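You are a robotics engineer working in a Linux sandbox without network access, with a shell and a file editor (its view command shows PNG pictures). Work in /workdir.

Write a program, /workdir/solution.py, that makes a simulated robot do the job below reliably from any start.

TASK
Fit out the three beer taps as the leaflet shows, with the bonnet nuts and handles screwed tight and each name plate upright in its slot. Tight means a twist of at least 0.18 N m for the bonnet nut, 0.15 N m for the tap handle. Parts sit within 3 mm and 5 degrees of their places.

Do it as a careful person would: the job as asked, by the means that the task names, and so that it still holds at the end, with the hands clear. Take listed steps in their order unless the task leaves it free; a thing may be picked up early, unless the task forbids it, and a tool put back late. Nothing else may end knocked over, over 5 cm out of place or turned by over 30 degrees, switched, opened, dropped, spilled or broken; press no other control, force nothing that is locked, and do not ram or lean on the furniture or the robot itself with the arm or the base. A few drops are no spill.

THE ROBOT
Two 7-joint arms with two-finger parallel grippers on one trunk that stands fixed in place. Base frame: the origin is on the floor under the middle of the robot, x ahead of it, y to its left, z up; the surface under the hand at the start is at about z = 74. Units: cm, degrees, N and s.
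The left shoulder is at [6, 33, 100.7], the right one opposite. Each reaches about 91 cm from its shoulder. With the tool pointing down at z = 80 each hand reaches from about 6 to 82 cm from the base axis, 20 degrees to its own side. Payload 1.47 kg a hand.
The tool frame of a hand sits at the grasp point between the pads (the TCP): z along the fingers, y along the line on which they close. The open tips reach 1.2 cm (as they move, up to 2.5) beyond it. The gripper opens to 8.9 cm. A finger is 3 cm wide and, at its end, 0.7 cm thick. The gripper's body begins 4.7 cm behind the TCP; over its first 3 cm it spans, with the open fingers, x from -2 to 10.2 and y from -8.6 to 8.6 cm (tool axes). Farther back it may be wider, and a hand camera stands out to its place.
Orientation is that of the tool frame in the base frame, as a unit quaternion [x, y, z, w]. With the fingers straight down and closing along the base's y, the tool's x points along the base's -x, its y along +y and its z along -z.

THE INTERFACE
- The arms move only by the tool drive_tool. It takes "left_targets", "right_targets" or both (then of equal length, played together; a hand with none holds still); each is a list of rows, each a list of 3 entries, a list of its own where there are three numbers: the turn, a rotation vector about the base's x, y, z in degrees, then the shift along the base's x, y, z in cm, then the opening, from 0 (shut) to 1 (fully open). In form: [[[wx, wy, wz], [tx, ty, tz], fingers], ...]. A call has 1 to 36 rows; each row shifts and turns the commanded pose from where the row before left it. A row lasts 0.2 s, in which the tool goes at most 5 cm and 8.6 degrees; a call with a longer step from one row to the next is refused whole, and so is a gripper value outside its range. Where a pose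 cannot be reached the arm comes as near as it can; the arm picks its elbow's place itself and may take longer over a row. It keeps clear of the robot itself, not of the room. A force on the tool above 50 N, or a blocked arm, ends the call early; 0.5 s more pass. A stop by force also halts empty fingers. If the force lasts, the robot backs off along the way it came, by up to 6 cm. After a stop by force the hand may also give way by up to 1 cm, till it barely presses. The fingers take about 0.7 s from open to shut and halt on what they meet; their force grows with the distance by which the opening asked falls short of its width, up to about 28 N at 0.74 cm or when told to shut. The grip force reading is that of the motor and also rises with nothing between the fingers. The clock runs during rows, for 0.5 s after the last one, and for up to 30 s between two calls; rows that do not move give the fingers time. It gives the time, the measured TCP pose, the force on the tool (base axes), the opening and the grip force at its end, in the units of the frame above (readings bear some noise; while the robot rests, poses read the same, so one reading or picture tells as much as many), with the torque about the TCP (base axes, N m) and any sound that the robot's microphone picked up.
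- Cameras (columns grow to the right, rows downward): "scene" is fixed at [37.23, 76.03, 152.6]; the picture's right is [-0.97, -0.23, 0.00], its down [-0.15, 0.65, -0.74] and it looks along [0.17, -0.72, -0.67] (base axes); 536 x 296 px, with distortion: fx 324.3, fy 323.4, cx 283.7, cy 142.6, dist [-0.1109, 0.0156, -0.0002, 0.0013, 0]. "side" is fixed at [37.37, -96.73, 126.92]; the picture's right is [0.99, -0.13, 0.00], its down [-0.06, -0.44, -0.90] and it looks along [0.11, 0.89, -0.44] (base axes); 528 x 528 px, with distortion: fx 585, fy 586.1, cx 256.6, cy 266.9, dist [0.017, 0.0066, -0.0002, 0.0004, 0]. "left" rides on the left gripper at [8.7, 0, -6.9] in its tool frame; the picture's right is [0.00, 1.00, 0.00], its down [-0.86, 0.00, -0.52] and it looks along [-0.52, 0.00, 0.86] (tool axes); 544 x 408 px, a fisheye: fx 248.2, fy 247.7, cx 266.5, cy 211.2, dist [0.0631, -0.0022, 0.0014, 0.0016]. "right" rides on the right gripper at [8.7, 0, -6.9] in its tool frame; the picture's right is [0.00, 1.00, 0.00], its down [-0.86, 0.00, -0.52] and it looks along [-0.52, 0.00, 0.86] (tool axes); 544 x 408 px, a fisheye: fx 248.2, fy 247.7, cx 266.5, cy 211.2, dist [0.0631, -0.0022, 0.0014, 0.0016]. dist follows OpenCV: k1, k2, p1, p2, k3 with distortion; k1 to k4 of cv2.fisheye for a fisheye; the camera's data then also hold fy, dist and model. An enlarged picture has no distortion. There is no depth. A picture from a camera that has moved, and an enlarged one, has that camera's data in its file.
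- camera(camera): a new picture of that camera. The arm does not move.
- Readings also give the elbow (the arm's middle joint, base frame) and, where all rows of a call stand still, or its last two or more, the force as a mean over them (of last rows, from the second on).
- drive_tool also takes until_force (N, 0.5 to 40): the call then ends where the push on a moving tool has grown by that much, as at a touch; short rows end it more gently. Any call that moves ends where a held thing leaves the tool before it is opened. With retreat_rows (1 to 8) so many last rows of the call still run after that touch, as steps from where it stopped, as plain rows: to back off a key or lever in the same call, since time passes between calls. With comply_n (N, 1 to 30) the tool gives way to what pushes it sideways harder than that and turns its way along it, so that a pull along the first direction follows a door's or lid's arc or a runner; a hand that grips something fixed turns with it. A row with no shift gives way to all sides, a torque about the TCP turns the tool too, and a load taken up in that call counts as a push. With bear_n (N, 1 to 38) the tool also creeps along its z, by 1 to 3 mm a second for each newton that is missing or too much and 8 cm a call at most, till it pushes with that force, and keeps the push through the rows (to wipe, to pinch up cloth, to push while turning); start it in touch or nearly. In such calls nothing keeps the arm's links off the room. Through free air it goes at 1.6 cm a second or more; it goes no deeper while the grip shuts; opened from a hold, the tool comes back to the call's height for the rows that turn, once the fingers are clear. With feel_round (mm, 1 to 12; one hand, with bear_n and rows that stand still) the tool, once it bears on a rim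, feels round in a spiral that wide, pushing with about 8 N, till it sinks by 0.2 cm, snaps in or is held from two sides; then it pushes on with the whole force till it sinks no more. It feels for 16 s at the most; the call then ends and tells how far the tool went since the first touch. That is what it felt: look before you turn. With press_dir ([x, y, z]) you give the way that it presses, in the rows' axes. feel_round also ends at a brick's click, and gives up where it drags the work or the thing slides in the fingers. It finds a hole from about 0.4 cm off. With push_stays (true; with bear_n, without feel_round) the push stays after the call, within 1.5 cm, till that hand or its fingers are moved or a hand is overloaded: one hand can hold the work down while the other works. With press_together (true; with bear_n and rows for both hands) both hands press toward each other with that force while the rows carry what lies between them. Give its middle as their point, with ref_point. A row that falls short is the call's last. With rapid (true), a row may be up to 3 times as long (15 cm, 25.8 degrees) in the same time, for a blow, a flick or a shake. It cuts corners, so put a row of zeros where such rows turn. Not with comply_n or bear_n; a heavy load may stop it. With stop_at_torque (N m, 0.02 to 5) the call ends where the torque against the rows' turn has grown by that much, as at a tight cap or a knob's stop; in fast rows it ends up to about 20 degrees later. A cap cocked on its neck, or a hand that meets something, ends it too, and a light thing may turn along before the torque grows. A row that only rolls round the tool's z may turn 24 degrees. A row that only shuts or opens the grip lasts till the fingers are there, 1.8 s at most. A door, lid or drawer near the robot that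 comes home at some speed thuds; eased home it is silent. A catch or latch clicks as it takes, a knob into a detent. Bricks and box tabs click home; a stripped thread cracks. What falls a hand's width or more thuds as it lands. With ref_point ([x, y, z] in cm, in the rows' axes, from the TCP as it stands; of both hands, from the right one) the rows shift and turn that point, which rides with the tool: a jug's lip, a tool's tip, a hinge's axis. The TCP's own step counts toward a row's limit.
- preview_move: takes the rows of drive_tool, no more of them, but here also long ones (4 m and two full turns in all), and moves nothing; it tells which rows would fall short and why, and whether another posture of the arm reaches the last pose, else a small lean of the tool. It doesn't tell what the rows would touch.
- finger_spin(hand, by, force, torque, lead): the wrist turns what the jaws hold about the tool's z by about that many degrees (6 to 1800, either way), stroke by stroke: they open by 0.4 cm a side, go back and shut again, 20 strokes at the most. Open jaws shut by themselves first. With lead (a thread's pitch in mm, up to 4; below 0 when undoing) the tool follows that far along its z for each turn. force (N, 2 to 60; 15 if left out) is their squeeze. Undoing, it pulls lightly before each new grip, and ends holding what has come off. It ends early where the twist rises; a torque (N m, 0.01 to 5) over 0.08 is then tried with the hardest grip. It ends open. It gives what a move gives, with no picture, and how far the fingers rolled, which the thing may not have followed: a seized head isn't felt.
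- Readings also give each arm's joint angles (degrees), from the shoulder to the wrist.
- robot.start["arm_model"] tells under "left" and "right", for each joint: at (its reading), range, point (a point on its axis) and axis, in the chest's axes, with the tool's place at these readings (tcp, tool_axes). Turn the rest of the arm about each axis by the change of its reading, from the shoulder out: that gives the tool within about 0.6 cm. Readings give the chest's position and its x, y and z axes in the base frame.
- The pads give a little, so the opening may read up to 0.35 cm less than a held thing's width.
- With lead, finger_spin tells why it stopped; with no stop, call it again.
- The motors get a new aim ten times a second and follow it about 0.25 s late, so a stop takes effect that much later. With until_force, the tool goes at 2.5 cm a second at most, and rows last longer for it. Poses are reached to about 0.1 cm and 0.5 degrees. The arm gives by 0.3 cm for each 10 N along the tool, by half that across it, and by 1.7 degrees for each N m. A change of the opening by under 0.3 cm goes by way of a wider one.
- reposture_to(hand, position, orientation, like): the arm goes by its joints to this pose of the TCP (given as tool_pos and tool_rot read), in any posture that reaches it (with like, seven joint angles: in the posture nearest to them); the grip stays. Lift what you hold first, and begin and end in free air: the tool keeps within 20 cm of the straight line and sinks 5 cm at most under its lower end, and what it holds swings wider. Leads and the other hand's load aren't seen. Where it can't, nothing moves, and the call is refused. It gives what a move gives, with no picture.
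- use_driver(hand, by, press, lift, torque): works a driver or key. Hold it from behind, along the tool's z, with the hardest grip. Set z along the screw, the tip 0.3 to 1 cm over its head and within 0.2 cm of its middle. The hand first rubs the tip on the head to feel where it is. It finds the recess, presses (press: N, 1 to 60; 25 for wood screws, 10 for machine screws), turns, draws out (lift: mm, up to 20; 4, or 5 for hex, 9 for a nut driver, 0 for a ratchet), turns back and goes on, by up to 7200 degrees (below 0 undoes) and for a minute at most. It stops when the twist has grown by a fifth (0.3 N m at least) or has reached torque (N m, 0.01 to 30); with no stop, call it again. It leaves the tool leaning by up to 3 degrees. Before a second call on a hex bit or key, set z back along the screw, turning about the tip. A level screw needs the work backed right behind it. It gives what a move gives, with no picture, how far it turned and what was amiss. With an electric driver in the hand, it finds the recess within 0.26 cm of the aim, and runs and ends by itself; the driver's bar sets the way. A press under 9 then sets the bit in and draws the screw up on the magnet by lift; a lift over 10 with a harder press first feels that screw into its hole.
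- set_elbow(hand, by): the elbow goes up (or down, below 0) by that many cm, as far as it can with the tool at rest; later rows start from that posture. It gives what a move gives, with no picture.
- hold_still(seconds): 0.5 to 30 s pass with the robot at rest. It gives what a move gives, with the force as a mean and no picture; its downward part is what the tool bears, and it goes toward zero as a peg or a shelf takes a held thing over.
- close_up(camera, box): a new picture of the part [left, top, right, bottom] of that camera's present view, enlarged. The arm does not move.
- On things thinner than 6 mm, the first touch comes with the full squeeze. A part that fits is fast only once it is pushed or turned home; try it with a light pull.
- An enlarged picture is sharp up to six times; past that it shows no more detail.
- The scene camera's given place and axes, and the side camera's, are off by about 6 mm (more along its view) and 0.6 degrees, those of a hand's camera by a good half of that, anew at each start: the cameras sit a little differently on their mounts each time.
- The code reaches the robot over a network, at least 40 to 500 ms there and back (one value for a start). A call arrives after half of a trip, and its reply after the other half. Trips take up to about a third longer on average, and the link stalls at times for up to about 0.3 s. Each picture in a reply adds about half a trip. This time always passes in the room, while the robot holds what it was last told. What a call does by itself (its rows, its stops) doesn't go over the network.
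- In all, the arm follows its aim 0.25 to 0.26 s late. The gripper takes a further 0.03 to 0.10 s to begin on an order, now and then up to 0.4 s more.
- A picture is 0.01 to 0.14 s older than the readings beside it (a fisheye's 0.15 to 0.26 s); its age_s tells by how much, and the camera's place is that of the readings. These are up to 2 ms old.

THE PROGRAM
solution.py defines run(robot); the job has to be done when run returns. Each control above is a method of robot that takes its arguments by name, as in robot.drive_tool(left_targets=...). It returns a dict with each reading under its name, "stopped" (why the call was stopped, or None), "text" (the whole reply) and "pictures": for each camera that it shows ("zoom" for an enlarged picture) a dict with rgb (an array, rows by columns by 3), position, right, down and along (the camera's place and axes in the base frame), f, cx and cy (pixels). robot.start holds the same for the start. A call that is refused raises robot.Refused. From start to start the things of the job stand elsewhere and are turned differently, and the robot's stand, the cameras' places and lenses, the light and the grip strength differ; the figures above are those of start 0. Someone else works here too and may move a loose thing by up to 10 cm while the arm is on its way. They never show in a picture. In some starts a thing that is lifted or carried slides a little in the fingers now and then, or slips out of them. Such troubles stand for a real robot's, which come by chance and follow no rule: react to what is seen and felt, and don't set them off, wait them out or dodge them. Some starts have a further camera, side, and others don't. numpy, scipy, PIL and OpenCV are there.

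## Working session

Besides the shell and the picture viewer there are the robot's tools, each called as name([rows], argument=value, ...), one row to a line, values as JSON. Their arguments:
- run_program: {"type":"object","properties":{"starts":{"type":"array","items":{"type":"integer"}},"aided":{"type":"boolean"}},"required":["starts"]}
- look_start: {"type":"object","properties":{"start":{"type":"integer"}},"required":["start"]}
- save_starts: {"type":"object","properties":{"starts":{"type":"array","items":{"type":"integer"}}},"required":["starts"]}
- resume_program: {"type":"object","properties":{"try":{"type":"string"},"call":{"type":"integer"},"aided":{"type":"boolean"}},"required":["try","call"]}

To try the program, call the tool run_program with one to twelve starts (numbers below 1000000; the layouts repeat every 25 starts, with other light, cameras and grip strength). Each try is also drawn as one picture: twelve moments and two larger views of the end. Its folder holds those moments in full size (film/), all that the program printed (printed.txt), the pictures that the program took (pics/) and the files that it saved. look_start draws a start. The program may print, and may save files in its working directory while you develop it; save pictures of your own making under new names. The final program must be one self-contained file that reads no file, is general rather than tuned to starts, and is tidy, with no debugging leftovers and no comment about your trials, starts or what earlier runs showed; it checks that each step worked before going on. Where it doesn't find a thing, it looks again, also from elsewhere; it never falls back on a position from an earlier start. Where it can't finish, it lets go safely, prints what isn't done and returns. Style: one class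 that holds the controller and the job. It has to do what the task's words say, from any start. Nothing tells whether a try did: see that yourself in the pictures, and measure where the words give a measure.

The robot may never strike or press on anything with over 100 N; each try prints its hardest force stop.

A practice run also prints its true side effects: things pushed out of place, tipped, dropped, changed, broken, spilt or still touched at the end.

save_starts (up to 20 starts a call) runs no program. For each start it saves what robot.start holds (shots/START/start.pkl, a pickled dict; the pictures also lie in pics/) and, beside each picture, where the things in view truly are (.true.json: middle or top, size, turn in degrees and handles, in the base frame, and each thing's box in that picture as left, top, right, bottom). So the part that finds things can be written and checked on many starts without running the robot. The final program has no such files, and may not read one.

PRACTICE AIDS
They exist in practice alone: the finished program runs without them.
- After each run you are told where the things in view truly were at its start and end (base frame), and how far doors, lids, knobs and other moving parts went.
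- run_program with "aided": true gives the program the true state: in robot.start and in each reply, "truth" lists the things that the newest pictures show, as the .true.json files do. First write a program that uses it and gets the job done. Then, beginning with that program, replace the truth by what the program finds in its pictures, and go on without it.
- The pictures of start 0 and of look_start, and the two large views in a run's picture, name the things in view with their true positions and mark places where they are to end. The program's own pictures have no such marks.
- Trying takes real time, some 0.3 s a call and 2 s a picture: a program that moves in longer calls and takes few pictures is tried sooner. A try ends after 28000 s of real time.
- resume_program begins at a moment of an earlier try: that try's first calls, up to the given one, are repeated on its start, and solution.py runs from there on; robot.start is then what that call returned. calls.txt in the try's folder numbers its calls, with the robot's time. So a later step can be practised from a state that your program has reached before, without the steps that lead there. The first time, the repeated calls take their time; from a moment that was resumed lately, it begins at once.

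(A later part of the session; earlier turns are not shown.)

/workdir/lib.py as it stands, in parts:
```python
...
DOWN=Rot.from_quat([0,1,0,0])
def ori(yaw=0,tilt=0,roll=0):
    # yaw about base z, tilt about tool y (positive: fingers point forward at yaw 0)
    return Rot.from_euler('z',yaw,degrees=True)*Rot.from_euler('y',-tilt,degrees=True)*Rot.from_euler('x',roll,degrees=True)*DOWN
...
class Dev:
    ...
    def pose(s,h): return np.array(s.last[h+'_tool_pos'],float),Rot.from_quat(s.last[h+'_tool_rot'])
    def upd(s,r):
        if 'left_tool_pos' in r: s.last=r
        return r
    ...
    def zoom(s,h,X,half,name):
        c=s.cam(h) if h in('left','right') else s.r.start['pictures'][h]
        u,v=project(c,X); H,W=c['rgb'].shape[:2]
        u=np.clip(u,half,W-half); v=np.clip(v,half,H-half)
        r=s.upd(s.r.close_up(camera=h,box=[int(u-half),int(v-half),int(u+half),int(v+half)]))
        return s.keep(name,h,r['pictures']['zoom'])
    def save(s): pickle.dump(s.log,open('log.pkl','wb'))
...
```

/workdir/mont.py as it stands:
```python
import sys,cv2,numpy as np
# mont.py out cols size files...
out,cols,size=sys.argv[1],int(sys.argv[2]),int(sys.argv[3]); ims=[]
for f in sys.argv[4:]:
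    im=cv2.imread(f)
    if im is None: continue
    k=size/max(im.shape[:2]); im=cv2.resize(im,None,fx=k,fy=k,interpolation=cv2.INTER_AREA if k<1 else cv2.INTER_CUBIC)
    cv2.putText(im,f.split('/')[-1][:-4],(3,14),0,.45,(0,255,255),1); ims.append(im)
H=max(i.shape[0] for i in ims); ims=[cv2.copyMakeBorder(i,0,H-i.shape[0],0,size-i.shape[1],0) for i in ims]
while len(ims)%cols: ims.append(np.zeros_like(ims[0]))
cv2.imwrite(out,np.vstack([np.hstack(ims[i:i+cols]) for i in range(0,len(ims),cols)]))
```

View /workdir/start0/pics/000_scene.png

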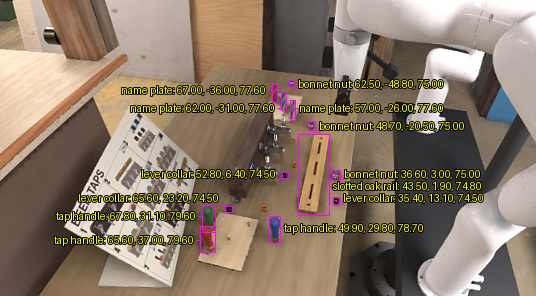

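View /workdir/start0/pics/000_side.png

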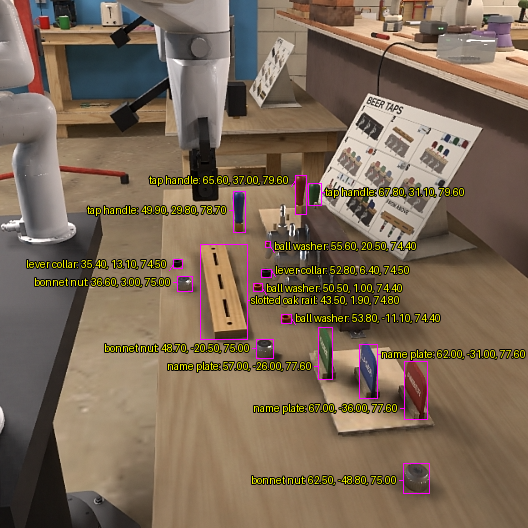

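```bash
cd /workdir; cat runs/013_start0/solution.py; cat runs/013_start0/printed.txt | cut -c1-240 | tail -40; sed -n '80,104p' runs/013_start0/calls.txt
```

```text
import sys,os; sys.path.insert(0,'/workdir')
from lib import *
def run(robot):
    d=Dev(robot); h='left'; t0=time.time(); d.op[h]=0
    Z=[0,0,0]
    def drive(rows,**kw):
        r=d.upd(robot.drive_tool(left_targets=rows,**kw)); d.op[h]=rows[-1][2]; return r
    def msg(r): return [l for l in r['text'].split('\n') if not l.startswith(('left_','right_','chest','clock','left joints'))]
    def st(tag):
        p,Rr=d.pose(h); l=d.last; print(tag,l['clock'],(p-L).round(2),(Rr*DOWN.inv()).as_rotvec(degrees=True).round(1),'F',l['left_force'],'T',l['left_wrist_torque'],l['left_opening'],l['left_gripper_force'],l['left_joint angles'][6],'' if not l['stopped'] else l['stopped'][25:90])
    L=np.array([56.95,11.06,0])
    R=ori(30)
    def pick(xy,z,op):
        d.move(h,[*xy,93],R,op); d.move(h,[*xy,z],R); d.grip(h,0); st('grip'); d.move(h,[*xy,max(93,z+15)])
    d.grip(h,.35); d.move(h,L+[0,0,93])
    pick([36.74,3.01],77.0,.5)
    d.move(h,L+[0,0,90.5],ori(110)); d.move(h,L+[0,0,88.9]); st('over')
    r=drive([[Z,Z,0]]*2,bear_n=8,feel_round=3); st('feel'); print(msg(r))
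    tot=0; pitch=.1
    op_open=3.5/8.88; op_shut=2.3/8.88
    for i in range(30):
        dz=pitch*20/360
        r=drive([[Z,Z,op_shut]]*3+[[[0,0,-20],[0,0,-dz],op_shut]]*6,stop_at_torque=.1); tot+=120
        st(f'stroke {tot}')
        if r['stopped']: break
        drive([[Z,Z,op_open]]*2+[[[0,0,20],Z,op_open]]*6)
    print('real',time.time()-t0)
    for i in range(8):
        r=drive([[[0,0,-2],Z,0]]*2); st('creep')
        if abs(r['left_wrist_torque'][2])>.3: break
    d.grip(h,.5); d.move(h,L+[0,0,93],R)
    pick([35.52,13.1],76.8,.35)
    d.move(h,L+[0,0,91],R); d.move(h,L+[0,0,90.0],R)
    r=drive([[Z,Z,0]]*2,bear_n=8,feel_round=3); st('feel'); print(msg(r))
    d.grip(h,.35); d.move(h,L+[0,0,93],R); d.zoom(h,L+[0,0,85],55,f'c_end')
    pick([50.02,29.8],83.5,.55)
    d.move(h,L+[0,0,98],ori(300-180)); d.move(h,L+[0,0,96.7],ori(280)); st('over')
    r=drive([[Z,Z,0]]*2,bear_n=8,feel_round=3); st('feel'); print(msg(r))
    print('real',time.time()-t0)
    d.save()
grip 47.1 [-20.24  -8.03  77.07] [-0.1 -0.1 29.7] F [0.0, -0.2, -0.8] T [-0.02, 0.01, -0.04] 2.69 27.6 -110.1 
over 52.6 [-1.000e-02  2.000e-02  8.888e+01] [-1.000e-01 -0.000e+00  1.101e+02] F [-0.2, 1.0, 0.2] T [0.02, 0.02, -0.02] 2.69 28.2 -54.0 
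feel 59.6 [-0.24  0.21 85.69] [ -0.    0.3 110.1] F [0.6, -0.4, 0.8] T [0.01, 0.02, 0.01] 2.69 27.7 -54.9 nd): it sank and bears again, or is held from two sides; the comm
['the left tool went since the first touch: [-0.3, 0.25, -2.67]', 'stopped in row 2 (left hand): it sank and bears again, or is held from two sides; the commanded pose is now the measured one']
stroke 120 62.5 [ 0.000e+00 -6.000e-02  8.564e+01] [ -0.1  -0.3 -10.2] F [7.0, -4.4, -5.1] T [-0.01, -0.19, 0.05] 2.66 12.1 -167.8 
stroke 240 68.6 [ 0.00e+00 -7.00e-02  8.56e+01] [  0.1  -0.3 -10.3] F [7.1, -4.3, 0.3] T [-0.07, -0.15, 0.04] 2.64 11.7 -167.0 
stroke 360 75.2 [ 4.000e-02 -7.000e-02  8.557e+01] [  0.1  -0.2 -10.1] F [6.3, -4.9, 0.0] T [-0.11, -0.16, -0.02] 2.66 11.1 -166.4 
stroke 480 81.7 [-7.00e-02 -7.00e-02  8.55e+01] [  0.1  -0.3 -10.2] F [4.5, -3.9, -0.6] T [-0.12, -0.11, 0.02] 2.65 10.9 -166.0 
stroke 600 87.8 [ 6.000e-02 -7.000e-02  8.545e+01] [  0.   -0.3 -10.3] F [6.4, -5.1, 0.3] T [-0.12, -0.12, 0.04] 2.63 11.5 -166.1 
stroke 720 94.0 [ 4.000e-02 -6.000e-02  8.536e+01] [ -0.1  -0.3 -10.3] F [6.5, -4.1, 0.9] T [-0.13, -0.15, 0.0] 2.64 10.6 -165.7 
stroke 840 99.7 [ 5.000e-02 -8.000e-02  8.529e+01] [  0.1  -0.5 -10.1] F [6.6, -5.5, 0.0] T [-0.1, -0.15, 0.06] 2.64 11.3 -165.1 
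stroke 960 105.8 [ 4.000e-02 -9.000e-02  8.522e+01] [  0.1  -0.3 -10.3] F [6.3, -5.1, 0.1] T [-0.11, -0.17, 0.07] 2.63 11.5 -165.0 
stroke 1080 111.4 [-4.000e-02 -6.000e-02  8.521e+01] [  0.1  -0.5 -10.1] F [4.4, -3.6, 0.6] T [-0.11, -0.12, 0.03] 2.62 11.1 -164.5 
stroke 1200 117.2 [-5.000e-02 -6.000e-02  8.517e+01] [  0.1  -0.5 -10.2] F [4.4, -4.2, 0.5] T [-0.09, -0.08, 0.03] 2.62 11.6 -164.4 
stroke 1320 123.3 [ 0.000e+00 -8.000e-02  8.507e+01] [  0.   -0.3 -10.2] F [4.3, -4.2, 0.2] T [-0.09, -0.13, 0.04] 2.66 11.3 -164.5 
stroke 1440 129.0 [ 6.000e-02 -7.000e-02  8.503e+01] [  0.1  -0.2 -10.2] F [8.0, -4.5, 0.1] T [-0.14, -0.17, 0.02] 2.63 10.9 -164.4 
stroke 1560 134.8 [-1.100e-01 -5.000e-02  8.501e+01] [  0.2  -0.2 -10.1] F [3.9, -4.2, -1.0] T [-0.06, -0.06, 0.01] 2.62 11.1 -164.1 
stroke 1680 140.9 [-4.000e-02 -6.000e-02  8.493e+01] [  0.2  -0.2 -10.1] F [4.5, -3.2, 0.2] T [-0.1, -0.1, -0.02] 2.65 10.7 -164.0 
stroke 1800 147.1 [-5.000e-02 -5.000e-02  8.484e+01] [  0.1  -0.2 -10.1] F [4.9, -3.2, -0.1] T [-0.09, -0.15, 0.02] 2.67 11.1 -163.9 
stroke 1920 153.6 [-1.000e-02 -6.000e-02  8.483e+01] [  0.1  -0.2 -10.4] F [5.7, -3.5, -0.1] T [-0.09, -0.11, 0.05] 2.65 10.9 -164.1 
stroke 2040 160.1 [-3.000e-02 -7.000e-02  8.471e+01] [  0.1  -0.3 -10.1] F [4.3, -3.2, -0.8] T [-0.11, -0.1, 0.03] 2.64 10.8 -163.9 
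stroke 2160 166.4 [-2.000e-02 -6.000e-02  8.468e+01] [  0.   -0.1 -10.1] F [5.9, -3.4, 0.1] T [-0.1, -0.15, 0.08] 2.65 10.7 -163.9 
stroke 2280 171.2 [-0.19  0.15 84.58] [-1.000e-01  5.000e-01  1.059e+02] F [1.3, -0.9, 1.0] T [-0.03, 0.0, -0.08] 2.7 11.3 -54.9 nd): the torque grew by the amount asked; the commanded pose is n
real 189.63441586494446
creep 172.3 [-0.16  0.12 84.59] [ -0.3   0.5 102.1] F [0.7, -0.3, -1.2] T [0.02, 0.02, 0.24] 2.66 26.7 -58.3 
creep 173.5 [-0.16  0.14 84.59] [-0.3  0.4 98.4] F [1.6, -2.1, 0.6] T [0.04, -0.03, 0.2] 2.66 26.6 -61.8 
creep 174.7 [-0.15  0.17 84.59] [-0.1  0.5 94.5] F [0.0, 0.7, 0.5] T [0.01, -0.14, 0.25] 2.66 26.7 -65.5 
creep 175.8 [-0.14  0.16 84.59] [-0.3  0.4 90.6] F [2.2, -0.8, 0.0] T [-0.02, 0.05, 0.29] 2.69 26.8 -69.2 
creep 176.9 [-0.12  0.19 84.59] [-0.3  0.5 86.6] F [3.2, -0.3, 0.2] T [-0.04, -0.04, 0.35] 2.69 27.3 -72.9 
grip 186.6 [-21.41   2.03  76.84] [ 0.1 -0.1 29.9] F [-0.3, -0.3, 0.0] T [-0.02, -0.01, -0.01] 1.87 27.9 -114.6 
feel 196.4 [-2.000e-02 -4.000e-02  8.677e+01] [ 0.  -0.1 29.9] F [0.0, -0.7, 1.6] T [0.04, 0.0, 0.01] 1.81 27.5 -125.3 nd): it sank and bears again, or is held from two sides; the comm
['the left tool went since the first touch: [-0.06, 0.0, -2.97]', 'stopped in row 2 (left hand): it sank and bears again, or is held from two sides; the commanded pose is now the measured one']
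grip 204.0 [-6.84 18.76 83.46] [ 0.   0.3 30.3] F [0.2, 1.2, -0.5] T [0.0, -0.03, -0.06] 2.76 27.8 -146.1 
over 213.5 [-1.300e-01  1.000e-02  9.658e+01] [  0.    0.4 -79.9] F [0.0, -0.5, -0.4] T [0.02, 0.01, 0.02] 2.76 28.7 121.2 
feel 231.0 [-2.000e-02 -1.400e-01  9.602e+01] [  0.4  -0.1 -80.7] F [-1.3, 0.4, 8.2] T [0.0, 0.1, -0.01] 2.76 28.1 120.6 
['the left tool went since the first touch: [0.07, -0.12, -0.43]']
real 273.4832372665405
80 176.9 s drive_tool
81 178.9 s drive_tool
82 181.2 s drive_tool
83 183.7 s drive_tool
84 185.4 s drive_tool
85 186.6 s drive_tool
86 188.1 s drive_tool
87 190.6 s drive_tool
88 192.3 s drive_tool
89 196.4 s drive_tool
90 197.6 s drive_tool
91 198.9 s drive_tool
92 199.1 s close_up
93 201.0 s drive_tool
94 202.3 s drive_tool
95 204.0 s drive_tool
96 205.6 s drive_tool
97 208.7 s drive_tool
98 213.5 s drive_tool
99 231.0 s drive_tool
```

```bash
cd /workdir; cat > dev2.py <<'EOF'
import sys; sys.path.insert(0,'/workdir')
from lib import *
np.set_printoptions(suppress=True,precision=2,linewidth=200)
Z=[0,0,0]
class D2(Dev):
    def __init__(s,robot):
        Dev.__init__(s,robot); s.cmd={h:s.pose(h) for h in('left','right')}; s.L=np.zeros(3)
    def drive(s,h,rows,**kw):
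        rows=[[list(map(float,a)),list(map(float,b)),float(c)] for a,b,c in rows]
        r=s.upd(s.r.drive_tool(**{h+'_targets':rows},**kw)); s.op[h]=rows[-1][2]
        p,R=s.cmd[h]
        for w,t,o in rows: p=p+t; R=Rot.from_rotvec(w,degrees=True)*R
        s.cmd[h]=(p,R)
        if r['stopped'] or 'bear_n' in kw or 'comply_n' in kw: s.cmd[h]=s.pose(h)
        return r
    def move(s,h,p,R=None,op=None,step=4.5,turn=8.,**kw):
        p0,R0=s.cmd[h]; R=R0 if R is None else R
        if op is not None: s.op[h]=op
        d=np.array(p,float)-p0; w=(R*R0.inv()).as_rotvec(degrees=True)
        n=int(max(1,np.ceil(np.linalg.norm(d)/step),np.ceil(np.linalg.norm(w)/turn)))
        rows=[[w/n,d/n,s.op[h]]]*n
        for i in range(0,n,36):
            r=s.drive(h,rows[i:i+36],**kw)
            if r['stopped']: break
        return r
    def grip(s,h,op): return s.drive(h,[[Z,Z,op]])
    def msg(s): return [l for l in s.last['text'].split('\n') if not l.startswith(('left_','right_','chest','clock','left joints','right joints'))]
    def st(s,h,tag):
        p,Rr=s.pose(h); l=s.last; print(tag,l['clock'],(p-s.L).round(2),(Rr*DOWN.inv()).as_rotvec(degrees=True).round(1),'F',l[h+'_force'],'T',l[h+'_wrist_torque'],l[h+'_opening'],l[h+'_gripper_force'],l[h+'_joint angles'][6],'' if not l['stopped'] else l['stopped'][25:90])
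    def tr(s,name,near,rad=8,cam='scene'):
        for t in s.r.camera(camera=cam)['truth']:
            if name in t['name'] and np.linalg.norm(np.array(t['centre'])-near)<rad: print('     truth',t['name'],t['centre'],t['yaw'],t['tilt'],t['foot_top_z']); return t
EOF
cat > solution.py <<'EOF'
import sys; sys.path.insert(0,'/workdir')
from dev2 import *
def run(robot):
    d=D2(robot); h='left'; L=d.L=np.array([56.95,11.06,0]); st=lambda t:d.st(h,t)
    R=ori(30); xy=[50.02,29.8]
    d.tr('handle',[50,30,79])
    d.move(h,[*xy,93],R,.55); d.move(h,[*xy,82.5],R); d.grip(h,0); st('grip'); d.tr('handle',[50,30,79])
    d.move(h,[*xy,98]); st('up'); d.tr('handle',[50,30,93])
    d.move(h,L+[0,0,97],R); st('over'); t=d.tr('handle',L+[0,0,93])
    d.zoom(h,L+[0,0,87],45,'a')
    d.move(h,L+[0,0,95.8],R); st('over')
    r=d.drive(h,[[Z,Z,0]]*2,bear_n=4,feel_round=2); st('feel'); print(d.msg()); d.tr('handle',L+[0,0,91]); d.zoom(h,L+[0,0,87],45,'b')
    for i in range(3):
        r=d.upd(robot.finger_spin(hand=h,by=360,force=15,torque=.2,lead=1)); st('spin'); print(d.msg()); d.tr('handle',L+[0,0,91])
    d.zoom(h,L+[0,0,86],45,'c')
    d.save()
EOF
```

```text
(no output)
```

resume_program(try="013_start0", call=92, aided=true)

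```text
start 0: the program ran to its end; ended at 300 s after 23 calls; force stops 0; side effects: none; picture: runs/015_start0/film.png
truly, at the start (base frame, cm): slotted oak rail middle [43.5, 1.9, 74.8], turned -89.0 degrees; ball washer middle [53.8, -11.1, 74.4], turned -88.0 degrees; lever collar middle [52.8, 6.4, 74.5], turned -14.0 degrees; name plate middle [67.0, -36.0, 77.6], turned -90.0 degrees; ball washer middle [50.5, 1.0, 74.4], turned -127.0 degrees; lever collar middle [65.6, 23.2, 74.5], turned -19.0 degrees; name plate middle [57.0, -26.0, 77.6], turned -90.0 degrees; ball washer middle [55.6, 20.5, 74.4], turned 121.0 degrees; lever collar middle [35.4, 13.1, 74.5], turned -86.0 degrees; name plate middle [62.0, -31.0, 77.6], turned -90.0 degrees; bonnet nut middle [36.6, 3.0, 75.0], turned 18.0 degrees; tap handle middle [65.6, 37.0, 79.6], turned 131.0 degrees; bonnet nut middle [48.7, -20.5, 75.0], turned 22.0 degrees; tap handle middle [67.8, 31.1, 79.6], turned -98.0 degrees; bonnet nut middle [62.5, -48.8, 75.0], turned 9.0 degrees; tap handle middle [49.9, 29.8, 78.7], turned 33.0 degrees
truly, at the end (base frame, cm): slotted oak rail middle [43.5, 1.9, 74.8], turned -89.0 degrees; ball washer middle [53.8, -11.1, 74.4], turned -88.0 degrees; lever collar middle [52.8, 6.4, 74.5], turned -14.0 degrees; name plate middle [67.0, -36.0, 77.6], turned -90.0 degrees; ball washer middle [50.5, 1.0, 74.4], turned -127.0 degrees; lever collar middle [65.6, 23.2, 74.5], turned -19.0 degrees; name plate middle [57.0, -26.0, 77.6], turned -90.0 degrees; lever collar middle [56.8, 11.1, 84.5], turned -86.0 degrees; name plate middle [62.0, -31.0, 77.6], turned -90.0 degrees; bonnet nut middle [56.8, 11.0, 83.0], turned 77.0 degrees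; tap handle middle [65.6, 37.0, 79.6], turned 131.0 degrees; bonnet nut middle [48.7, -20.5, 75.0], turned 22.0 degrees; tap handle middle [67.8, 31.1, 79.6], turned -98.0 degrees; bonnet nut middle [62.5, -48.8, 75.0], turned 9.0 degrees; tap handle middle [56.7, 11.0, 89.8], turned 37.0 degrees; leaflet middle [86.0, 31.3, 87.3], turned -75.0 degrees
     truth tap handle [49.9, 29.8, 78.7] 33.0 0 [74.0, 83.5]
grip 191.9 [-6.93 18.63 82.45] [ 0.2  0.1 30. ] F [-1.4, -0.5, 1.0] T [0.03, -0.01, 0.0] 2.72 27.6 -146.3 
     truth tap handle [49.9, 29.7, 78.8] 33.0 1 [74.0, 83.5]
up 193.8 [-6.91 18.6  97.98] [ 0.1  0.2 30. ] F [-0.7, 0.1, -1.8] T [0.0, 0.04, 0.0] 2.72 28.0 -145.2 
     truth tap handle [50.0, 29.7, 94.3] 33.0 1 [89.6, 99.1]
over 195.9 [ 0.07 -0.16 96.99] [ 0.2  0.  30. ] F [0.2, 0.0, -0.4] T [-0.03, 0.03, 0.0] 2.72 28.1 -125.4 
     truth tap handle [56.9, 10.9, 93.3] 33.0 1 [88.5, 98.1]
over 197.6 [ 0.06 -0.13 95.81] [ 0.2  0.1 30. ] F [-0.7, -0.3, 0.0] T [0.01, 0.02, -0.01] 2.72 27.5 -125.5 
feel 217.1 [-0.03 -0.07 93.49] [-0.3 -0.1 29.8] F [1.4, -1.7, 3.7] T [-0.21, -0.12, -0.01] 2.72 28.0 -125.5 
['the left tool went since the first touch: [-0.09, 0.07, -0.04]']
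     truth tap handle [56.8, 11.0, 89.8] 34.0 1 [85.0, 94.6]
spin 244.3 [-0.15  0.13 93.46] [ 0.  -0.1 30.3] F [0.0, -0.1, -0.4] T [0.0, 0.0, 0.01] 4.07 0.1 -123.1 
['fingers rolled: 360.0', 'strokes: 3']
     truth tap handle [56.8, 11.1, 89.8] 34.0 0 [85.1, 94.6]
spin 271.5 [-0.08  0.17 93.47] [-0.6 -0.1 29.8] F [0.0, -0.6, 0.8] T [-0.01, -0.04, 0.02] 4.07 0.1 -122.8 
['fingers rolled: 360.0', 'strokes: 3']
     truth tap handle [56.8, 11.1, 89.8] 35.0 0 [85.1, 94.6]
spin 299.2 [-0.32  0.07 93.49] [-1.  -0.2 31.4] F [0.0, 0.5, -0.2] T [-0.01, 0.04, 0.02] 4.07 0.0 -118.7 
['fingers rolled: 360.0', 'strokes: 3']
     truth tap handle [56.7, 11.0, 89.8] 37.0 0 [85.1, 94.6]
```

```bash
cd /workdir; python3 mont.py pics/m.png 3 544 runs/015_start0/a.png runs/015_start0/b.png runs/015_start0/c.png; ls pics; ls runs/015_start0/film
```

```text
leaf.png
m.png
m2.png
sc_a.png
sc_b.png
00_30s.png
01_49s.png
02_68s.png
03_85s.png
04_102s.png
05_126s.png
06_160s.png
07_188s.png
08_196s.png
09_244s.png
10_272s.png
11_300s.png
```

View /workdir/pics/m.png

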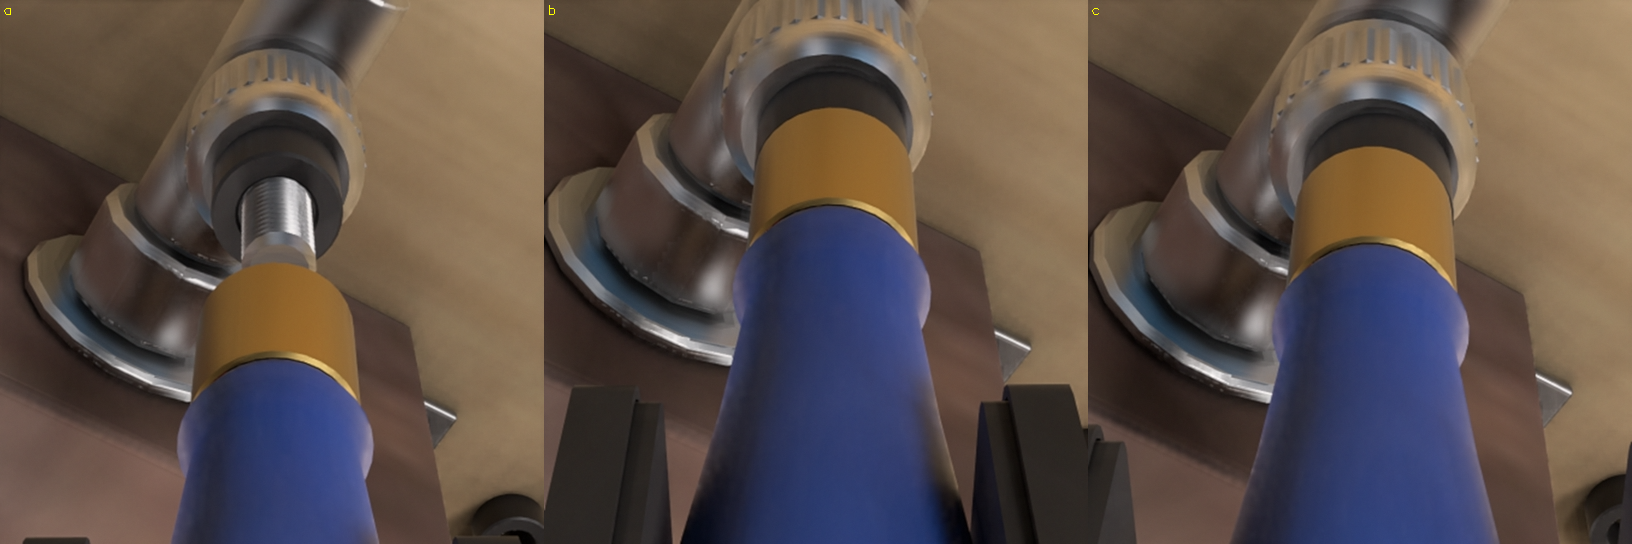

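View /workdir/runs/015_start0/film.png

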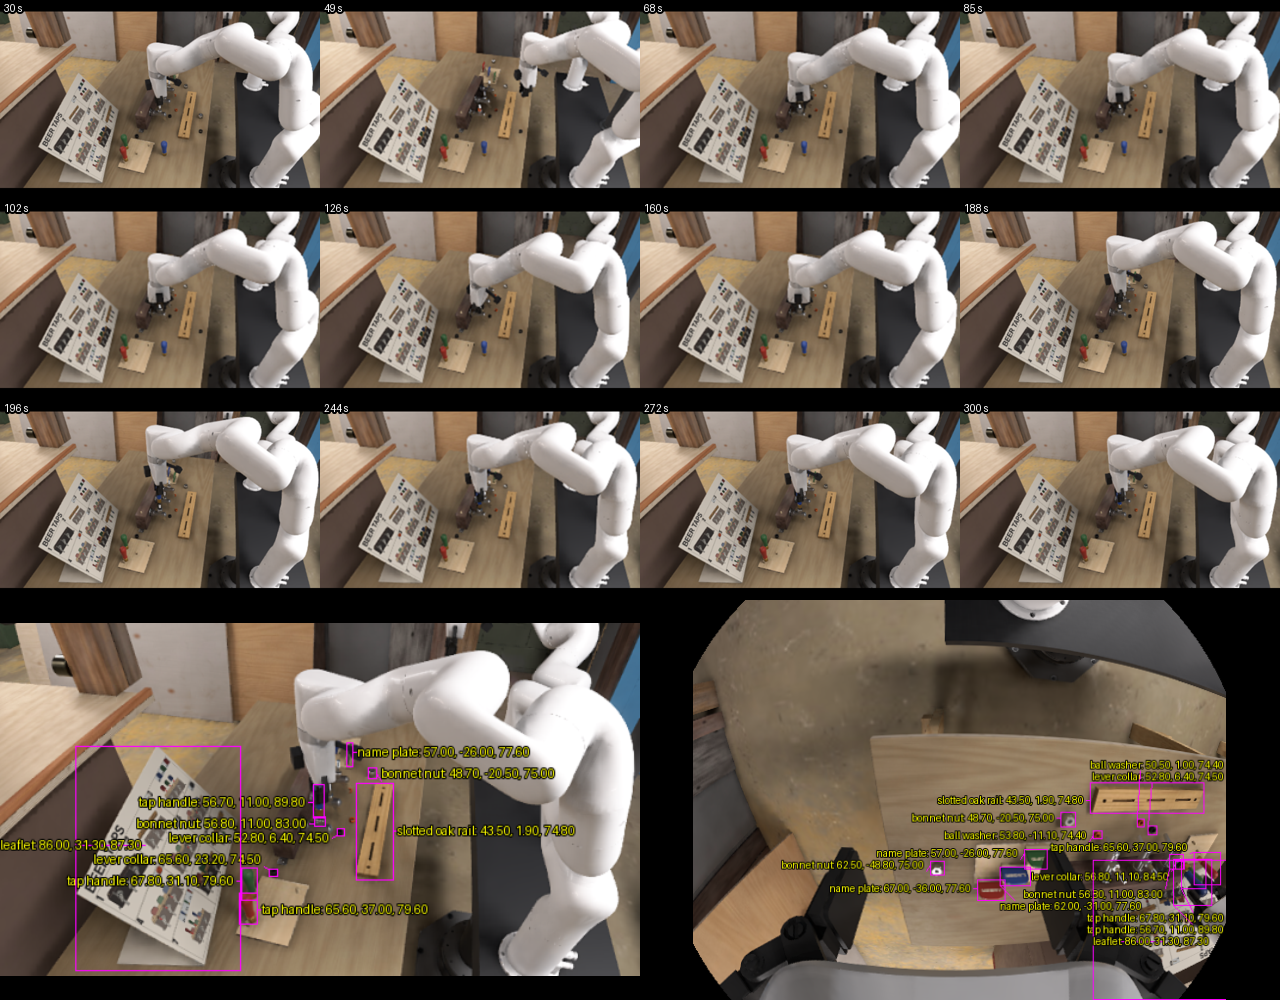

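```bash
cd /workdir; cat > solution.py <<'EOF'
import sys; sys.path.insert(0,'/workdir')
from dev2 import *
def run(robot):
    d=D2(robot); h='left'; L=d.L=np.array([56.95,11.06,0]); st=lambda t:d.st(h,t)
    R=ori(0); xy=[65.7,37.0]
    d.tr('handle',[65.6,37,79],4)
    d.move(h,[*xy,93],R,.5); d.move(h,[*xy,83.4],R); d.grip(h,0); st('grip'); d.tr('handle',[65.6,37,79],4)
    d.move(h,[*xy,98]); st('up'); d.tr('handle',[65.6,37,93],4)
    d.move(h,L+[0,0,97],R); st('over'); t=d.tr('handle',L+[0,0,93])
    d.zoom(h,L+[0,0,87],45,'a')
    d.move(h,L+[0,0,95.8],R); st('over')
    r=d.drive(h,[[Z,Z,0]]*2,bear_n=4,feel_round=2); st('feel'); print(d.msg()); d.tr('handle',L+[0,0,91]); d.zoom(h,L+[0,0,87],45,'b')
    for i in range(4):
        r=d.drive(h,[[Z,Z,0]]*3+[[[0,0,-15],Z,0]]*8,stop_at_torque=.15,bear_n=3+3*i); st('turn'); d.tr('handle',L+[0,0,91])
        d.drive(h,[[Z,Z,.45]]*3+[[[0,0,15],Z,.45]]*8)
    for i in range(2):
        r=d.upd(robot.finger_spin(hand=h,by=360,force=15,torque=.2,lead=1)); st('spin'); print(d.msg()); d.tr('handle',L+[0,0,91])
    d.zoom(h,L+[0,0,86],45,'c')
    d.save()
EOF
```

```text
(no output)
```

resume_program(try="013_start0", call=92, aided=true)

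```text
start 0: the program ran to its end; ended at 293 s after 33 calls; force stops 0; side effects: none; picture: runs/016_start0/film.png
truly, at the start (base frame, cm): slotted oak rail middle [43.5, 1.9, 74.8], turned -89.0 degrees; ball washer middle [53.8, -11.1, 74.4], turned -88.0 degrees; lever collar middle [52.8, 6.4, 74.5], turned -14.0 degrees; name plate middle [67.0, -36.0, 77.6], turned -90.0 degrees; ball washer middle [50.5, 1.0, 74.4], turned -127.0 degrees; lever collar middle [65.6, 23.2, 74.5], turned -19.0 degrees; name plate middle [57.0, -26.0, 77.6], turned -90.0 degrees; ball washer middle [55.6, 20.5, 74.4], turned 121.0 degrees; lever collar middle [35.4, 13.1, 74.5], turned -86.0 degrees; name plate middle [62.0, -31.0, 77.6], turned -90.0 degrees; bonnet nut middle [36.6, 3.0, 75.0], turned 18.0 degrees; tap handle middle [65.6, 37.0, 79.6], turned 131.0 degrees; bonnet nut middle [48.7, -20.5, 75.0], turned 22.0 degrees; tap handle middle [67.8, 31.1, 79.6], turned -98.0 degrees; bonnet nut middle [62.5, -48.8, 75.0], turned 9.0 degrees; tap handle middle [49.9, 29.8, 78.7], turned 33.0 degrees
truly, at the end (base frame, cm): slotted oak rail middle [43.5, 1.9, 74.8], turned -89.0 degrees; ball washer middle [53.8, -11.1, 74.4], turned -88.0 degrees; lever collar middle [52.8, 6.4, 74.5], turned -14.0 degrees; name plate middle [67.0, -36.0, 77.6], turned -90.0 degrees; ball washer middle [50.5, 1.0, 74.4], turned -127.0 degrees; lever collar middle [65.6, 23.2, 74.5], turned -19.0 degrees; name plate middle [57.0, -26.0, 77.6], turned -90.0 degrees; lever collar middle [56.9, 11.1, 84.5], turned -82.0 degrees; name plate middle [62.0, -31.0, 77.6], turned -90.0 degrees; bonnet nut middle [56.8, 11.0, 83.0], turned 77.0 degrees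; tap handle middle [56.8, 11.0, 89.9], turned 74.0 degrees; bonnet nut middle [48.7, -20.5, 75.0], turned 22.0 degrees; tap handle middle [67.8, 31.1, 79.6], turned -98.0 degrees; bonnet nut middle [62.5, -48.8, 75.0], turned 9.0 degrees; tap handle middle [49.9, 29.8, 78.7], turned 33.0 degrees; leaflet middle [86.0, 31.3, 87.3], turned -75.0 degrees
     truth tap handle [65.6, 37.0, 79.6] 131.0 0 [74.9, 84.4]
grip 192.7 [ 8.73 25.92 83.36] [ 0.3  0.1 -0.1] F [-0.3, 0.0, 0.2] T [0.07, -0.01, -0.03] 2.7 27.6 -173.1 
     truth tap handle [65.6, 37.0, 79.7] 131.0 0 [74.9, 84.4]
up 194.8 [ 8.73 25.79 98.05] [ 0.2  0.1 -0.1] F [0.1, -0.6, -0.4] T [0.04, 0.01, -0.02] 2.7 28.1 -176.1 
     truth tap handle [65.6, 36.9, 94.3] 131.0 0 [89.6, 99.1]
over 197.2 [-0.03 -0.1  97.08] [0.3 0.  0. ] F [-0.6, -0.2, -1.1] T [-0.03, 0.01, 0.02] 2.7 28.3 -148.4 
     truth tap handle [56.8, 11.0, 93.4] 131.0 0 [88.6, 98.1]
over 198.9 [-0.01 -0.12 95.86] [ 0.2  0.1 -0.1] F [0.4, -0.7, -0.5] T [-0.03, 0.02, -0.02] 2.7 27.4 -148.2 
feel 205.7 [-0.09 -0.03 94.14] [ 0.2 -0.3  0.1] F [0.7, 0.1, 1.0] T [-0.02, -0.01, 0.03] 2.7 27.8 -147.7 nd): it sank and bears again, or is held from two sides; the comm
['the left tool went since the first touch: [-0.02, 0.01, 0.0]', 'stopped in row 2 (left hand): it sank and bears again, or is held from two sides; the commanded pose is now the measured one']
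     truth tap handle [56.8, 11.0, 90.4] 131.0 0 [85.7, 95.2]
turn 208.9 [-0.14 -0.02 94.13] [  0.5  -0.4 -60.2] F [-1.3, -1.0, -1.9] T [0.15, -0.25, 0.01] 2.7 28.3 -176.3 
     truth tap handle [56.8, 11.0, 90.4] 74.0 0 [85.6, 95.1]
turn 216.2 [-0.13 -0.07 94.21] [  0.   -0.6 -59.8] F [-0.8, 0.6, 4.5] T [-0.01, 0.08, 0.0] 2.74 28.0 -176.0 
     truth tap handle [56.8, 11.0, 90.3] -46.0 0 [85.6, 95.1]
turn 223.8 [-0.14 -0.06 93.88] [ -0.1  -0.8 -59.9] F [-0.5, 0.2, 9.0] T [0.0, 0.1, -0.04] 2.73 28.0 -176.1 
     truth tap handle [56.8, 11.0, 90.3] -166.0 0 [85.5, 95.0]
turn 231.5 [-0.12 -0.09 93.27] [ -0.1  -1.1 -59.7] F [-1.7, 1.0, 11.2] T [0.0, 0.05, 0.0] 2.7 27.6 -176.0 
     truth tap handle [56.8, 11.0, 90.2] 74.0 0 [85.5, 95.0]
spin 263.7 [-0.16 -0.05 92.27] [ 0.2 -0.7 60. ] F [-0.2, -0.8, 0.2] T [0.03, 0.01, -0.02] 4.15 0.0 -71.4 
['fingers rolled: 360.0', 'strokes: 4']
     truth tap handle [56.8, 11.0, 90.1] 74.0 0 [85.3, 94.8]
spin 291.9 [-0.18 -0.02 92.02] [ 0.6 -1.  59.7] F [-0.1, 0.0, 0.6] T [-0.02, -0.01, -0.02] 4.15 0.1 -81.1 
['fingers rolled: 360.0', 'strokes: 4']
     truth tap handle [56.8, 11.0, 89.9] 74.0 0 [85.2, 94.7]
```

```bash
cd /workdir
python3 - <<'EOF'
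import pickle,numpy as np
for s in (0,1,7):
    d=pickle.load(open(f'shots/{s}/start.pkl','rb'))
    print(d.keys())
    for h in('left','right'):
        m=d['arm_model'][h]
        print(h,{k:v for k,v in m.items() if k!='joints'})
        if s==0:
            for j in m['joints']: print('  ',j)
    print(d['chest position'],d['chest axes'])
EOF
grep -i leaflet lay.txt | head -30; head -30 lay.txt
```

```text
dict_keys(['stopped', 'text', 'clock', 'left_tool_pos', 'left_tool_rot', 'left_force', 'left_wrist_torque', 'left_opening', 'left_gripper_force', 'left_joint angles', 'left_elbow', 'right_tool_pos', 'right_tool_rot', 'right_force', 'right_wrist_torque', 'right_opening', 'right_gripper_force', 'right_joint angles', 'right_elbow', 'chest position', 'chest axes', 'pictures', 'arm_model'])
left {'at': [51.68, -18.61, -13.83, 113.72, -4.41, 84.4, -141.0], 'range': [[-175.0, 175.0], [-116.0, 118.0], [-175.0, 175.0], [-3.0, 181.0], [-175.0, 175.0], [-95.0, 178.0], [-175.0, 175.0]], 'point': [[6.0, 33.0, 0.0], [6.0, 33.0, 0.0], [0.2, 40.34, 27.77], [4.18, 37.32, 29.39], [31.64, 15.87, 33.75], [31.64, 15.87, 33.75], [37.55, 11.09, 24.05]], 'axis': [[0.0, 0.0, -1.0], [0.7846, 0.6201, 0.0], [0.1979, -0.2504, -0.9477], [0.6213, 0.7798, -0.0763], [-0.7737, 0.626, 0.0975], [0.629, 0.7774, 0.0003], [-0.0003, -0.0001, 1.0]], 'slides': [False, False, False, False, False, False, False], 'tcp': [37.56, 11.09, 9.07], 'tool_axes': [[-1.0, -0.0005, -0.0003], [-0.0005, 1.0, 0.0001], [0.0003, 0.0001, -1.0]]}
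== 0 ['scene', 'right', 'left', 'side'] [37.55, 11.12, 109.76] [40.08, -23.16, 103.82] [-0.0, 0.0, 100.69] [ 37.23  76.03 152.6 ]
    ball washer (50.5, 1.0, 74.4) [1.7, 1.6, 0.8] -127.0 0 [74.0, 74.8] 
    ball washer (53.8, -11.1, 74.4) [1.7, 1.6, 0.8] -88.0 0 [74.0, 74.8] 
    ball washer (55.6, 20.5, 74.4) [1.7, 1.6, 0.8] 121.0 0 [74.0, 74.8] 
    bonnet nut (36.6, 3.0, 75.0) [2.7, 2.7, 2.0] 18.0 0 [74.0, 76.0] 
    bonnet nut (48.7, -20.5, 75.0) [2.7, 2.7, 2.0] 22.0 0 [74.0, 76.0] 
    bonnet nut (62.5, -48.8, 75.0) [2.7, 2.7, 2.0] 9.0 0 [74.0, 76.0] 
    lever collar (35.4, 13.1, 74.5) [1.9, 1.8, 1.1] -86.0 0 [74.0, 75.1] 
    lever collar (52.8, 6.4, 74.5) [1.9, 1.8, 1.1] -14.0 0 [74.0, 75.1] 
    lever collar (65.6, 23.2, 74.5) [1.9, 1.8, 1.1] -19.0 0 [74.0, 75.1] 
    name plate (57.0, -26.0, 77.6) [6.0, 0.5, 6.0] -90.0 0 [74.6, 80.6] 
    name plate (62.0, -31.0, 77.6) [6.0, 0.5, 6.0] -90.0 0 [74.6, 80.6] 
    name plate (67.0, -36.0, 77.6) [6.0, 0.5, 6.0] -90.0 0 [74.6, 80.6] 
    slotted oak rail (43.5, 1.9, 74.8) [34.8, 5.4, 1.6] -89.0 0 [74.0, 75.6] 
    tap handle (49.9, 29.8, 78.7) [2.8, 2.8, 9.5] 33.0 0 [74.0, 83.5] 
    tap handle (65.6, 37.0, 79.6) [2.8, 2.8, 9.5] 131.0 0 [74.9, 84.4] 
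    tap handle (67.8, 31.1, 79.6) [2.8, 2.8, 9.5] -98.0 0 [74.9, 84.4] 
== 1 ['scene', 'right', 'left', 'side'] [45.59, -7.94, 104.68] [37.48, -54.61, 111.08] [-0.01, 0.02, 100.7] [ 22.3  -15.33 188.07]
    ball washer (42.7, 1.6, 74.4) [1.7, 1.6, 0.8] -61.0 0 [74.0, 74.8] 
    ball washer (50.9, -16.1, 74.4) [1.7, 1.6, 0.8] 178.0 0 [74.0, 74.8] 
    ball washer (51.8, -4.3, 74.4) [1.7, 1.6, 0.8] 39.0 0 [74.0, 74.8] 
    bonnet nut (42.7, -55.8, 75.0) [2.7, 2.7, 2.0] -6.0 0 [74.0, 76.0] 
    bonnet nut (49.6, -51.8, 75.0) [2.7, 2.7, 2.0] 57.0 0 [74.0, 76.0] 
    bonnet nut (62.7, -62.2, 75.0) [2.7, 2.7, 2.0] 159.0 0 [74.0, 76.0] 
    lever collar (38.6, 7.4, 74.5) [1.9, 1.8, 1.1] 121.0 0 [74.0, 75.1] 
    lever collar (43.3, 24.2, 74.5) [1.9, 1.8, 1.1] -64.0 0 [74.0, 75.1] 
    lever collar (47.5, 14.5, 74.5) [1.9, 1.8, 1.1] 105.0 0 [74.0, 75.1] 
    name plate (57.0, -41.0, 77.6) [6.0, 0.5, 6.0] -90.0 0 [74.6, 80.6] 
    name plate (62.0, -46.0, 77.6) [6.0, 0.5, 6.0] -90.0 0 [74.6, 80.6] 
    name plate (67.0, -51.0, 77.6) [6.0, 0.5, 6.0] -90.0 0 [74.6, 80.6] Traceback (most recent call last):
  File "<stdin>", line 9, in <module>
KeyError: 'joints'
```

```bash
cd /workdir; grep '==' lay.txt; python3 - <<'EOF'
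import pickle,numpy as np
for s in range(0,25,3):
    d=pickle.load(open(f'shots/{s}/start.pkl','rb'))
    for h in('left','right'):
        m=d['arm_model'][h]
        print(s,h,m['at'],m['point'][0],m['axis'][0],d[h+'_joint angles'],d[h+'_tool_pos'],d[h+'_elbow'])
EOF
python3 mont.py pics/m.png 5 380 $(for s in $(seq 0 24); do echo shots/$s/pics/000_left.png; done)
```

```text
== 0 ['scene', 'right', 'left', 'side'] [37.55, 11.12, 109.76] [40.08, -23.16, 103.82] [-0.0, 0.0, 100.69] [ 37.23  76.03 152.6 ]
== 1 ['scene', 'right', 'left', 'side'] [45.59, -7.94, 104.68] [37.48, -54.61, 111.08] [-0.01, 0.02, 100.7] [ 22.3  -15.33 188.07]
== 2 ['scene', 'right', 'left', 'side'] [44.45, 12.95, 105.65] [42.77, -17.76, 106.61] [0.02, -0.0, 100.7] [  4.2   81.34 151.6 ]
== 3 ['scene', 'right', 'left', 'side'] [38.36, 7.9, 111.96] [42.36, -25.32, 109.64] [-0.01, 0.01, 100.71] [ 11.14  78.65 152.24]
== 4 ['scene', 'right', 'left', 'side'] [38.63, 6.46, 105.05] [35.5, -16.55, 112.22] [0.01, -0.01, 100.7] [  43.09 -107.47  162.65]
== 5 ['scene', 'right', 'left', 'side'] [39.0, 3.75, 104.98] [38.52, -25.57, 112.29] [-0.01, 0.0, 100.68] [ 13.58  68.76 164.33]
== 6 ['scene', 'right', 'left', 'side'] [37.76, 10.42, 107.3] [38.16, -26.11, 109.26] [0.0, -0.0, 100.7] [ 95.68  56.13 159.24]
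== 7 ['scene', 'right', 'left', 'side'] [31.81, 3.86, 114.5] [37.48, -27.15, 106.86] [0.01, -0.01, 100.69] [ 12.08  74.13 162.74]
== 8 ['scene', 'right', 'left', 'side'] [43.99, 14.31, 106.34] [42.05, -19.32, 103.64] [0.01, -0.01, 100.7] [ 13.17  75.03 149.83]
== 9 ['scene', 'right', 'left', 'side'] [38.22, 8.53, 109.3] [35.18, -17.25, 113.55] [0.0, -0.0, 100.69] [ 22.6   83.43 149.6 ]
== 10 ['scene', 'right', 'left', 'side'] [38.55, 6.98, 108.54] [38.67, -25.44, 105.76] [0.01, 0.0, 100.7] [132.89 -36.04 149.47]
== 11 ['scene', 'right', 'left', 'side'] [38.7, 6.02, 111.03] [35.32, -29.88, 113.25] [-0.0, 0.01, 100.7] [ 39.76 -55.67 179.56]
== 12 ['scene', 'right', 'left', 'side'] [44.65, 12.2, 105.36] [42.52, -18.27, 104.33] [-0.0, -0.0, 100.71] [  5.98  79.87 144.4 ]
== 13 ['scene', 'right', 'left', 'side'] [38.93, 25.01, 108.76] [37.02, -12.74, 107.74] [-0.01, -0.01, 100.7] [ 73.22  80.55 158.13]
== 14 ['scene', 'right', 'left', 'side'] [34.1, 19.27, 112.47] [36.57, -14.02, 111.27] [0.0, -0.01, 100.71] [ 17.22  89.34 147.96]
== 15 ['scene', 'right', 'left', 'side'] [42.06, 19.29, 108.2] [34.76, -18.06, 113.36] [0.01, -0.03, 100.7] [-10.18 100.2  168.06]
== 16 ['scene', 'right', 'left', 'side'] [39.01, 3.56, 106.69] [38.18, -26.1, 110.47] [0.01, -0.01, 100.69] [  8.18  78.13 150.21]
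== 17 ['scene', 'right', 'left', 'side'] [35.91, 15.61, 111.33] [35.99, -15.42, 113.29] [-0.01, -0.0, 100.7] [ 23.76 107.77 180.35]
== 18 ['scene', 'right', 'left', 'side'] [46.2, 2.78, 113.59] [42.28, -40.13, 107.82] [0.01, -0.01, 100.69] [126.95   3.31 160.68]
== 19 ['scene', 'right', 'left', 'side'] [41.14, 21.18, 107.19] [37.93, -9.75, 113.84] [-0.0, -0.01, 100.69] [ 11.43  88.35 144.85]
== 20 ['scene', 'right', 'left', 'side'] [37.42, 11.5, 107.05] [34.13, -19.18, 114.3] [0.02, -0.02, 100.71] [ -2.21  77.95 146.16]
== 21 ['scene', 'right', 'left', 'side'] [38.91, 4.43, 109.16] [37.6, -26.97, 110.19] [-0.0, 0.0, 100.7] [ -5.81  69.15 141.3 ]
== 22 ['scene', 'right', 'left', 'side'] [38.65, 6.4, 106.95] [42.36, -28.15, 107.29] [-0.0, -0.02, 100.69] [  0.46  72.14 141.48]
== 23 ['scene', 'right', 'left', 'side'] [41.95, 19.58, 107.76] [37.28, -11.98, 112.82] [0.01, 0.01, 100.69] [-16.11  96.37 124.07]
== 24 ['scene', 'right', 'left', 'side'] [37.85, 10.06, 109.7] [34.46, -18.63, 114.31] [-0.0, -0.01, 100.68] [123.07  16.69 160.12]
0 left [51.68, -18.61, -13.83, 113.72, -4.41, 84.4, -141.0] [6.0, 33.0, 0.0] [0.0, 0.0, -1.0] [51.7, -18.6, -13.8, 113.7, -4.4, 84.4, -141.0] [37.55, 11.12, 109.76] [4.06, 37.14, 130.15]
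0 right [76.63, -38.63, -45.44, 127.31, -26.69, 82.79, -138.18] [6.0, -33.0, 0.0] [0.0, 0.0, 1.0] [76.6, -38.6, -45.4, 127.3, -26.7, 82.8, -138.2] [40.08, -23.16, 103.82] [6.2, -49.02, 125.87]
3 left [39.65, -12.48, -1.58, 105.02, -0.34, 87.46, -141.85] [6.0, 33.0, 0.0] [0.0, 0.0, -1.0] [39.7, -12.5, -1.6, 105.0, -0.3, 87.5, -141.8] [38.36, 7.9, 111.96] [5.15, 33.75, 130.49]
3 right [90.08, -43.84, -51.1, 113.65, -32.82, 96.28, -135.75] [6.0, -33.0, 0.0] [0.0, 0.0, 1.0] [90.1, -43.8, -51.1, 113.6, -32.8, 96.3, -135.7] [42.36, -25.32, 109.64] [10.22, -50.78, 124.19]
6 left [51.2, -17.84, -13.26, 117.16, -4.11, 80.27, -140.72] [6.0, 33.0, 0.0] [0.0, 0.0, -1.0] [51.2, -17.8, -13.3, 117.2, -4.1, 80.3, -140.7] [37.76, 10.42, 107.3] [4.21, 36.86, 130.11]
6 right [74.41, -43.48, -40.34, 121.55, -26.53, 93.83, -139.2] [6.0, -33.0, 0.0] [0.0, 0.0, 1.0] [74.4, -43.5, -40.3, 121.5, -26.5, 93.8, -139.2] [38.16, -26.11, 109.26] [4.43, -50.49, 124.58]
9 left [42.25, -14.2, -4.32, 111.03, -1.07, 83.12, -141.81] [6.0, 33.0, 0.0] [0.0, 0.0, -1.0] [42.2, -14.2, -4.3, 111.0, -1.1, 83.1, -141.8] [38.22, 8.53, 109.3] [4.5, 34.76, 130.38]
9 right [64.85, -30.48, -24.98, 114.12, -12.42, 93.88, -137.88] [6.0, -33.0, 0.0] [0.0, 0.0, 1.0] [64.8, -30.5, -25.0, 114.1, -12.4, 93.9, -137.9] [35.18, -17.25, 113.55] [3.42, -43.7, 128.48]
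12 left [41.67, -8.1, -12.4, 111.3, -1.78, 76.62, -150.18] [6.0, 33.0, 0.0] [0.0, 0.0, -1.0] [41.7, -8.1, -12.4, 111.3, -1.8, 76.6, -150.2] [44.65, 12.2, 105.36] [7.79, 33.16, 130.31]
12 right [83.18, -28.41, -49.5, 120.51, -21.65, 79.57, -138.55] [6.0, -33.0, 0.0] [0.0, 0.0, 1.0] [83.2, -28.4, -49.5, 120.5, -21.6, 79.6, -138.5] [42.52, -18.27, 104.33] [8.56, -44.22, 128.02]
15 left [38.17, -18.64, -14.41, 116.29, -4.61, 81.83, -154.86] [6.0, 33.0, 0.0] [0.0, 0.0, -1.0] [38.2, -18.6, -14.4, 116.3, -4.6, 81.8, -154.9] [42.06, 19.29, 108.2] [3.49, 36.63, 130.05]
15 right [64.05, -32.08, -24.59, 115.47, -12.82, 94.11, -138.08] [6.0, -33.0, 0.0] [0.0, 0.0, 1.0] [64.0, -32.1, -24.6, 115.5, -12.8, 94.1, -138.1] [34.76, -18.06, 113.36] [2.67, -44.25, 127.81]
18 left [23.1, 7.2, 15.38, 80.71, -1.89, 92.33, -141.73] [6.0, 33.0, 0.0] [0.0, 0.0, -1.0] [23.1, 7.2, 15.4, 80.7, -1.9, 92.3, -141.7] [46.2, 2.78, 113.59] [13.48, 28.05, 129.48]
18 right [-61.45, -28.86, 38.6, 118.92, 17.6, 84.64, 151.81] [6.0, -33.0, 0.0] [0.0, 0.0, 1.0] [-61.5, -28.9, 38.6, 118.9, 17.6, 84.6, 151.8] [42.28, -40.13, 107.82] [3.97, -22.24, 128.4]
21 left [36.98, -8.16, 3.66, 105.36, 0.52, 82.79, -139.44] [6.0, 33.0, 0.0] [0.0, 0.0, -1.0] [37.0, -8.2, 3.7, 105.4, 0.5, 82.8, -139.4] [38.91, 4.43, 109.16] [6.51, 31.94, 130.52]
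21 right [73.8, -44.73, -39.33, 120.68, -26.65, 96.07, -139.46] [6.0, -33.0, 0.0] [0.0, 0.0, 1.0] [73.8, -44.7, -39.3, 120.7, -26.7, 96.1, -139.5] [37.6, -26.97, 110.19] [4.25, -51.12, 124.53]
24 left [38.95, -16.41, -2.66, 112.43, -0.75, 83.96, -143.52] [6.0, 33.0, 0.0] [0.0, 0.0, -1.0] [38.9, -16.4, -2.7, 112.4, -0.8, 84.0, -143.5] [37.85, 10.06, 109.7] [3.81, 35.31, 130.29]
24 right [64.02, -32.71, -24.4, 114.22, -12.99, 95.95, -138.24] [6.0, -33.0, 0.0] [0.0, 0.0, 1.0] [64.0, -32.7, -24.4, 114.2, -13.0, 95.9, -138.2] [34.46, -18.63, 114.31] [2.89, -44.58, 127.81]
```

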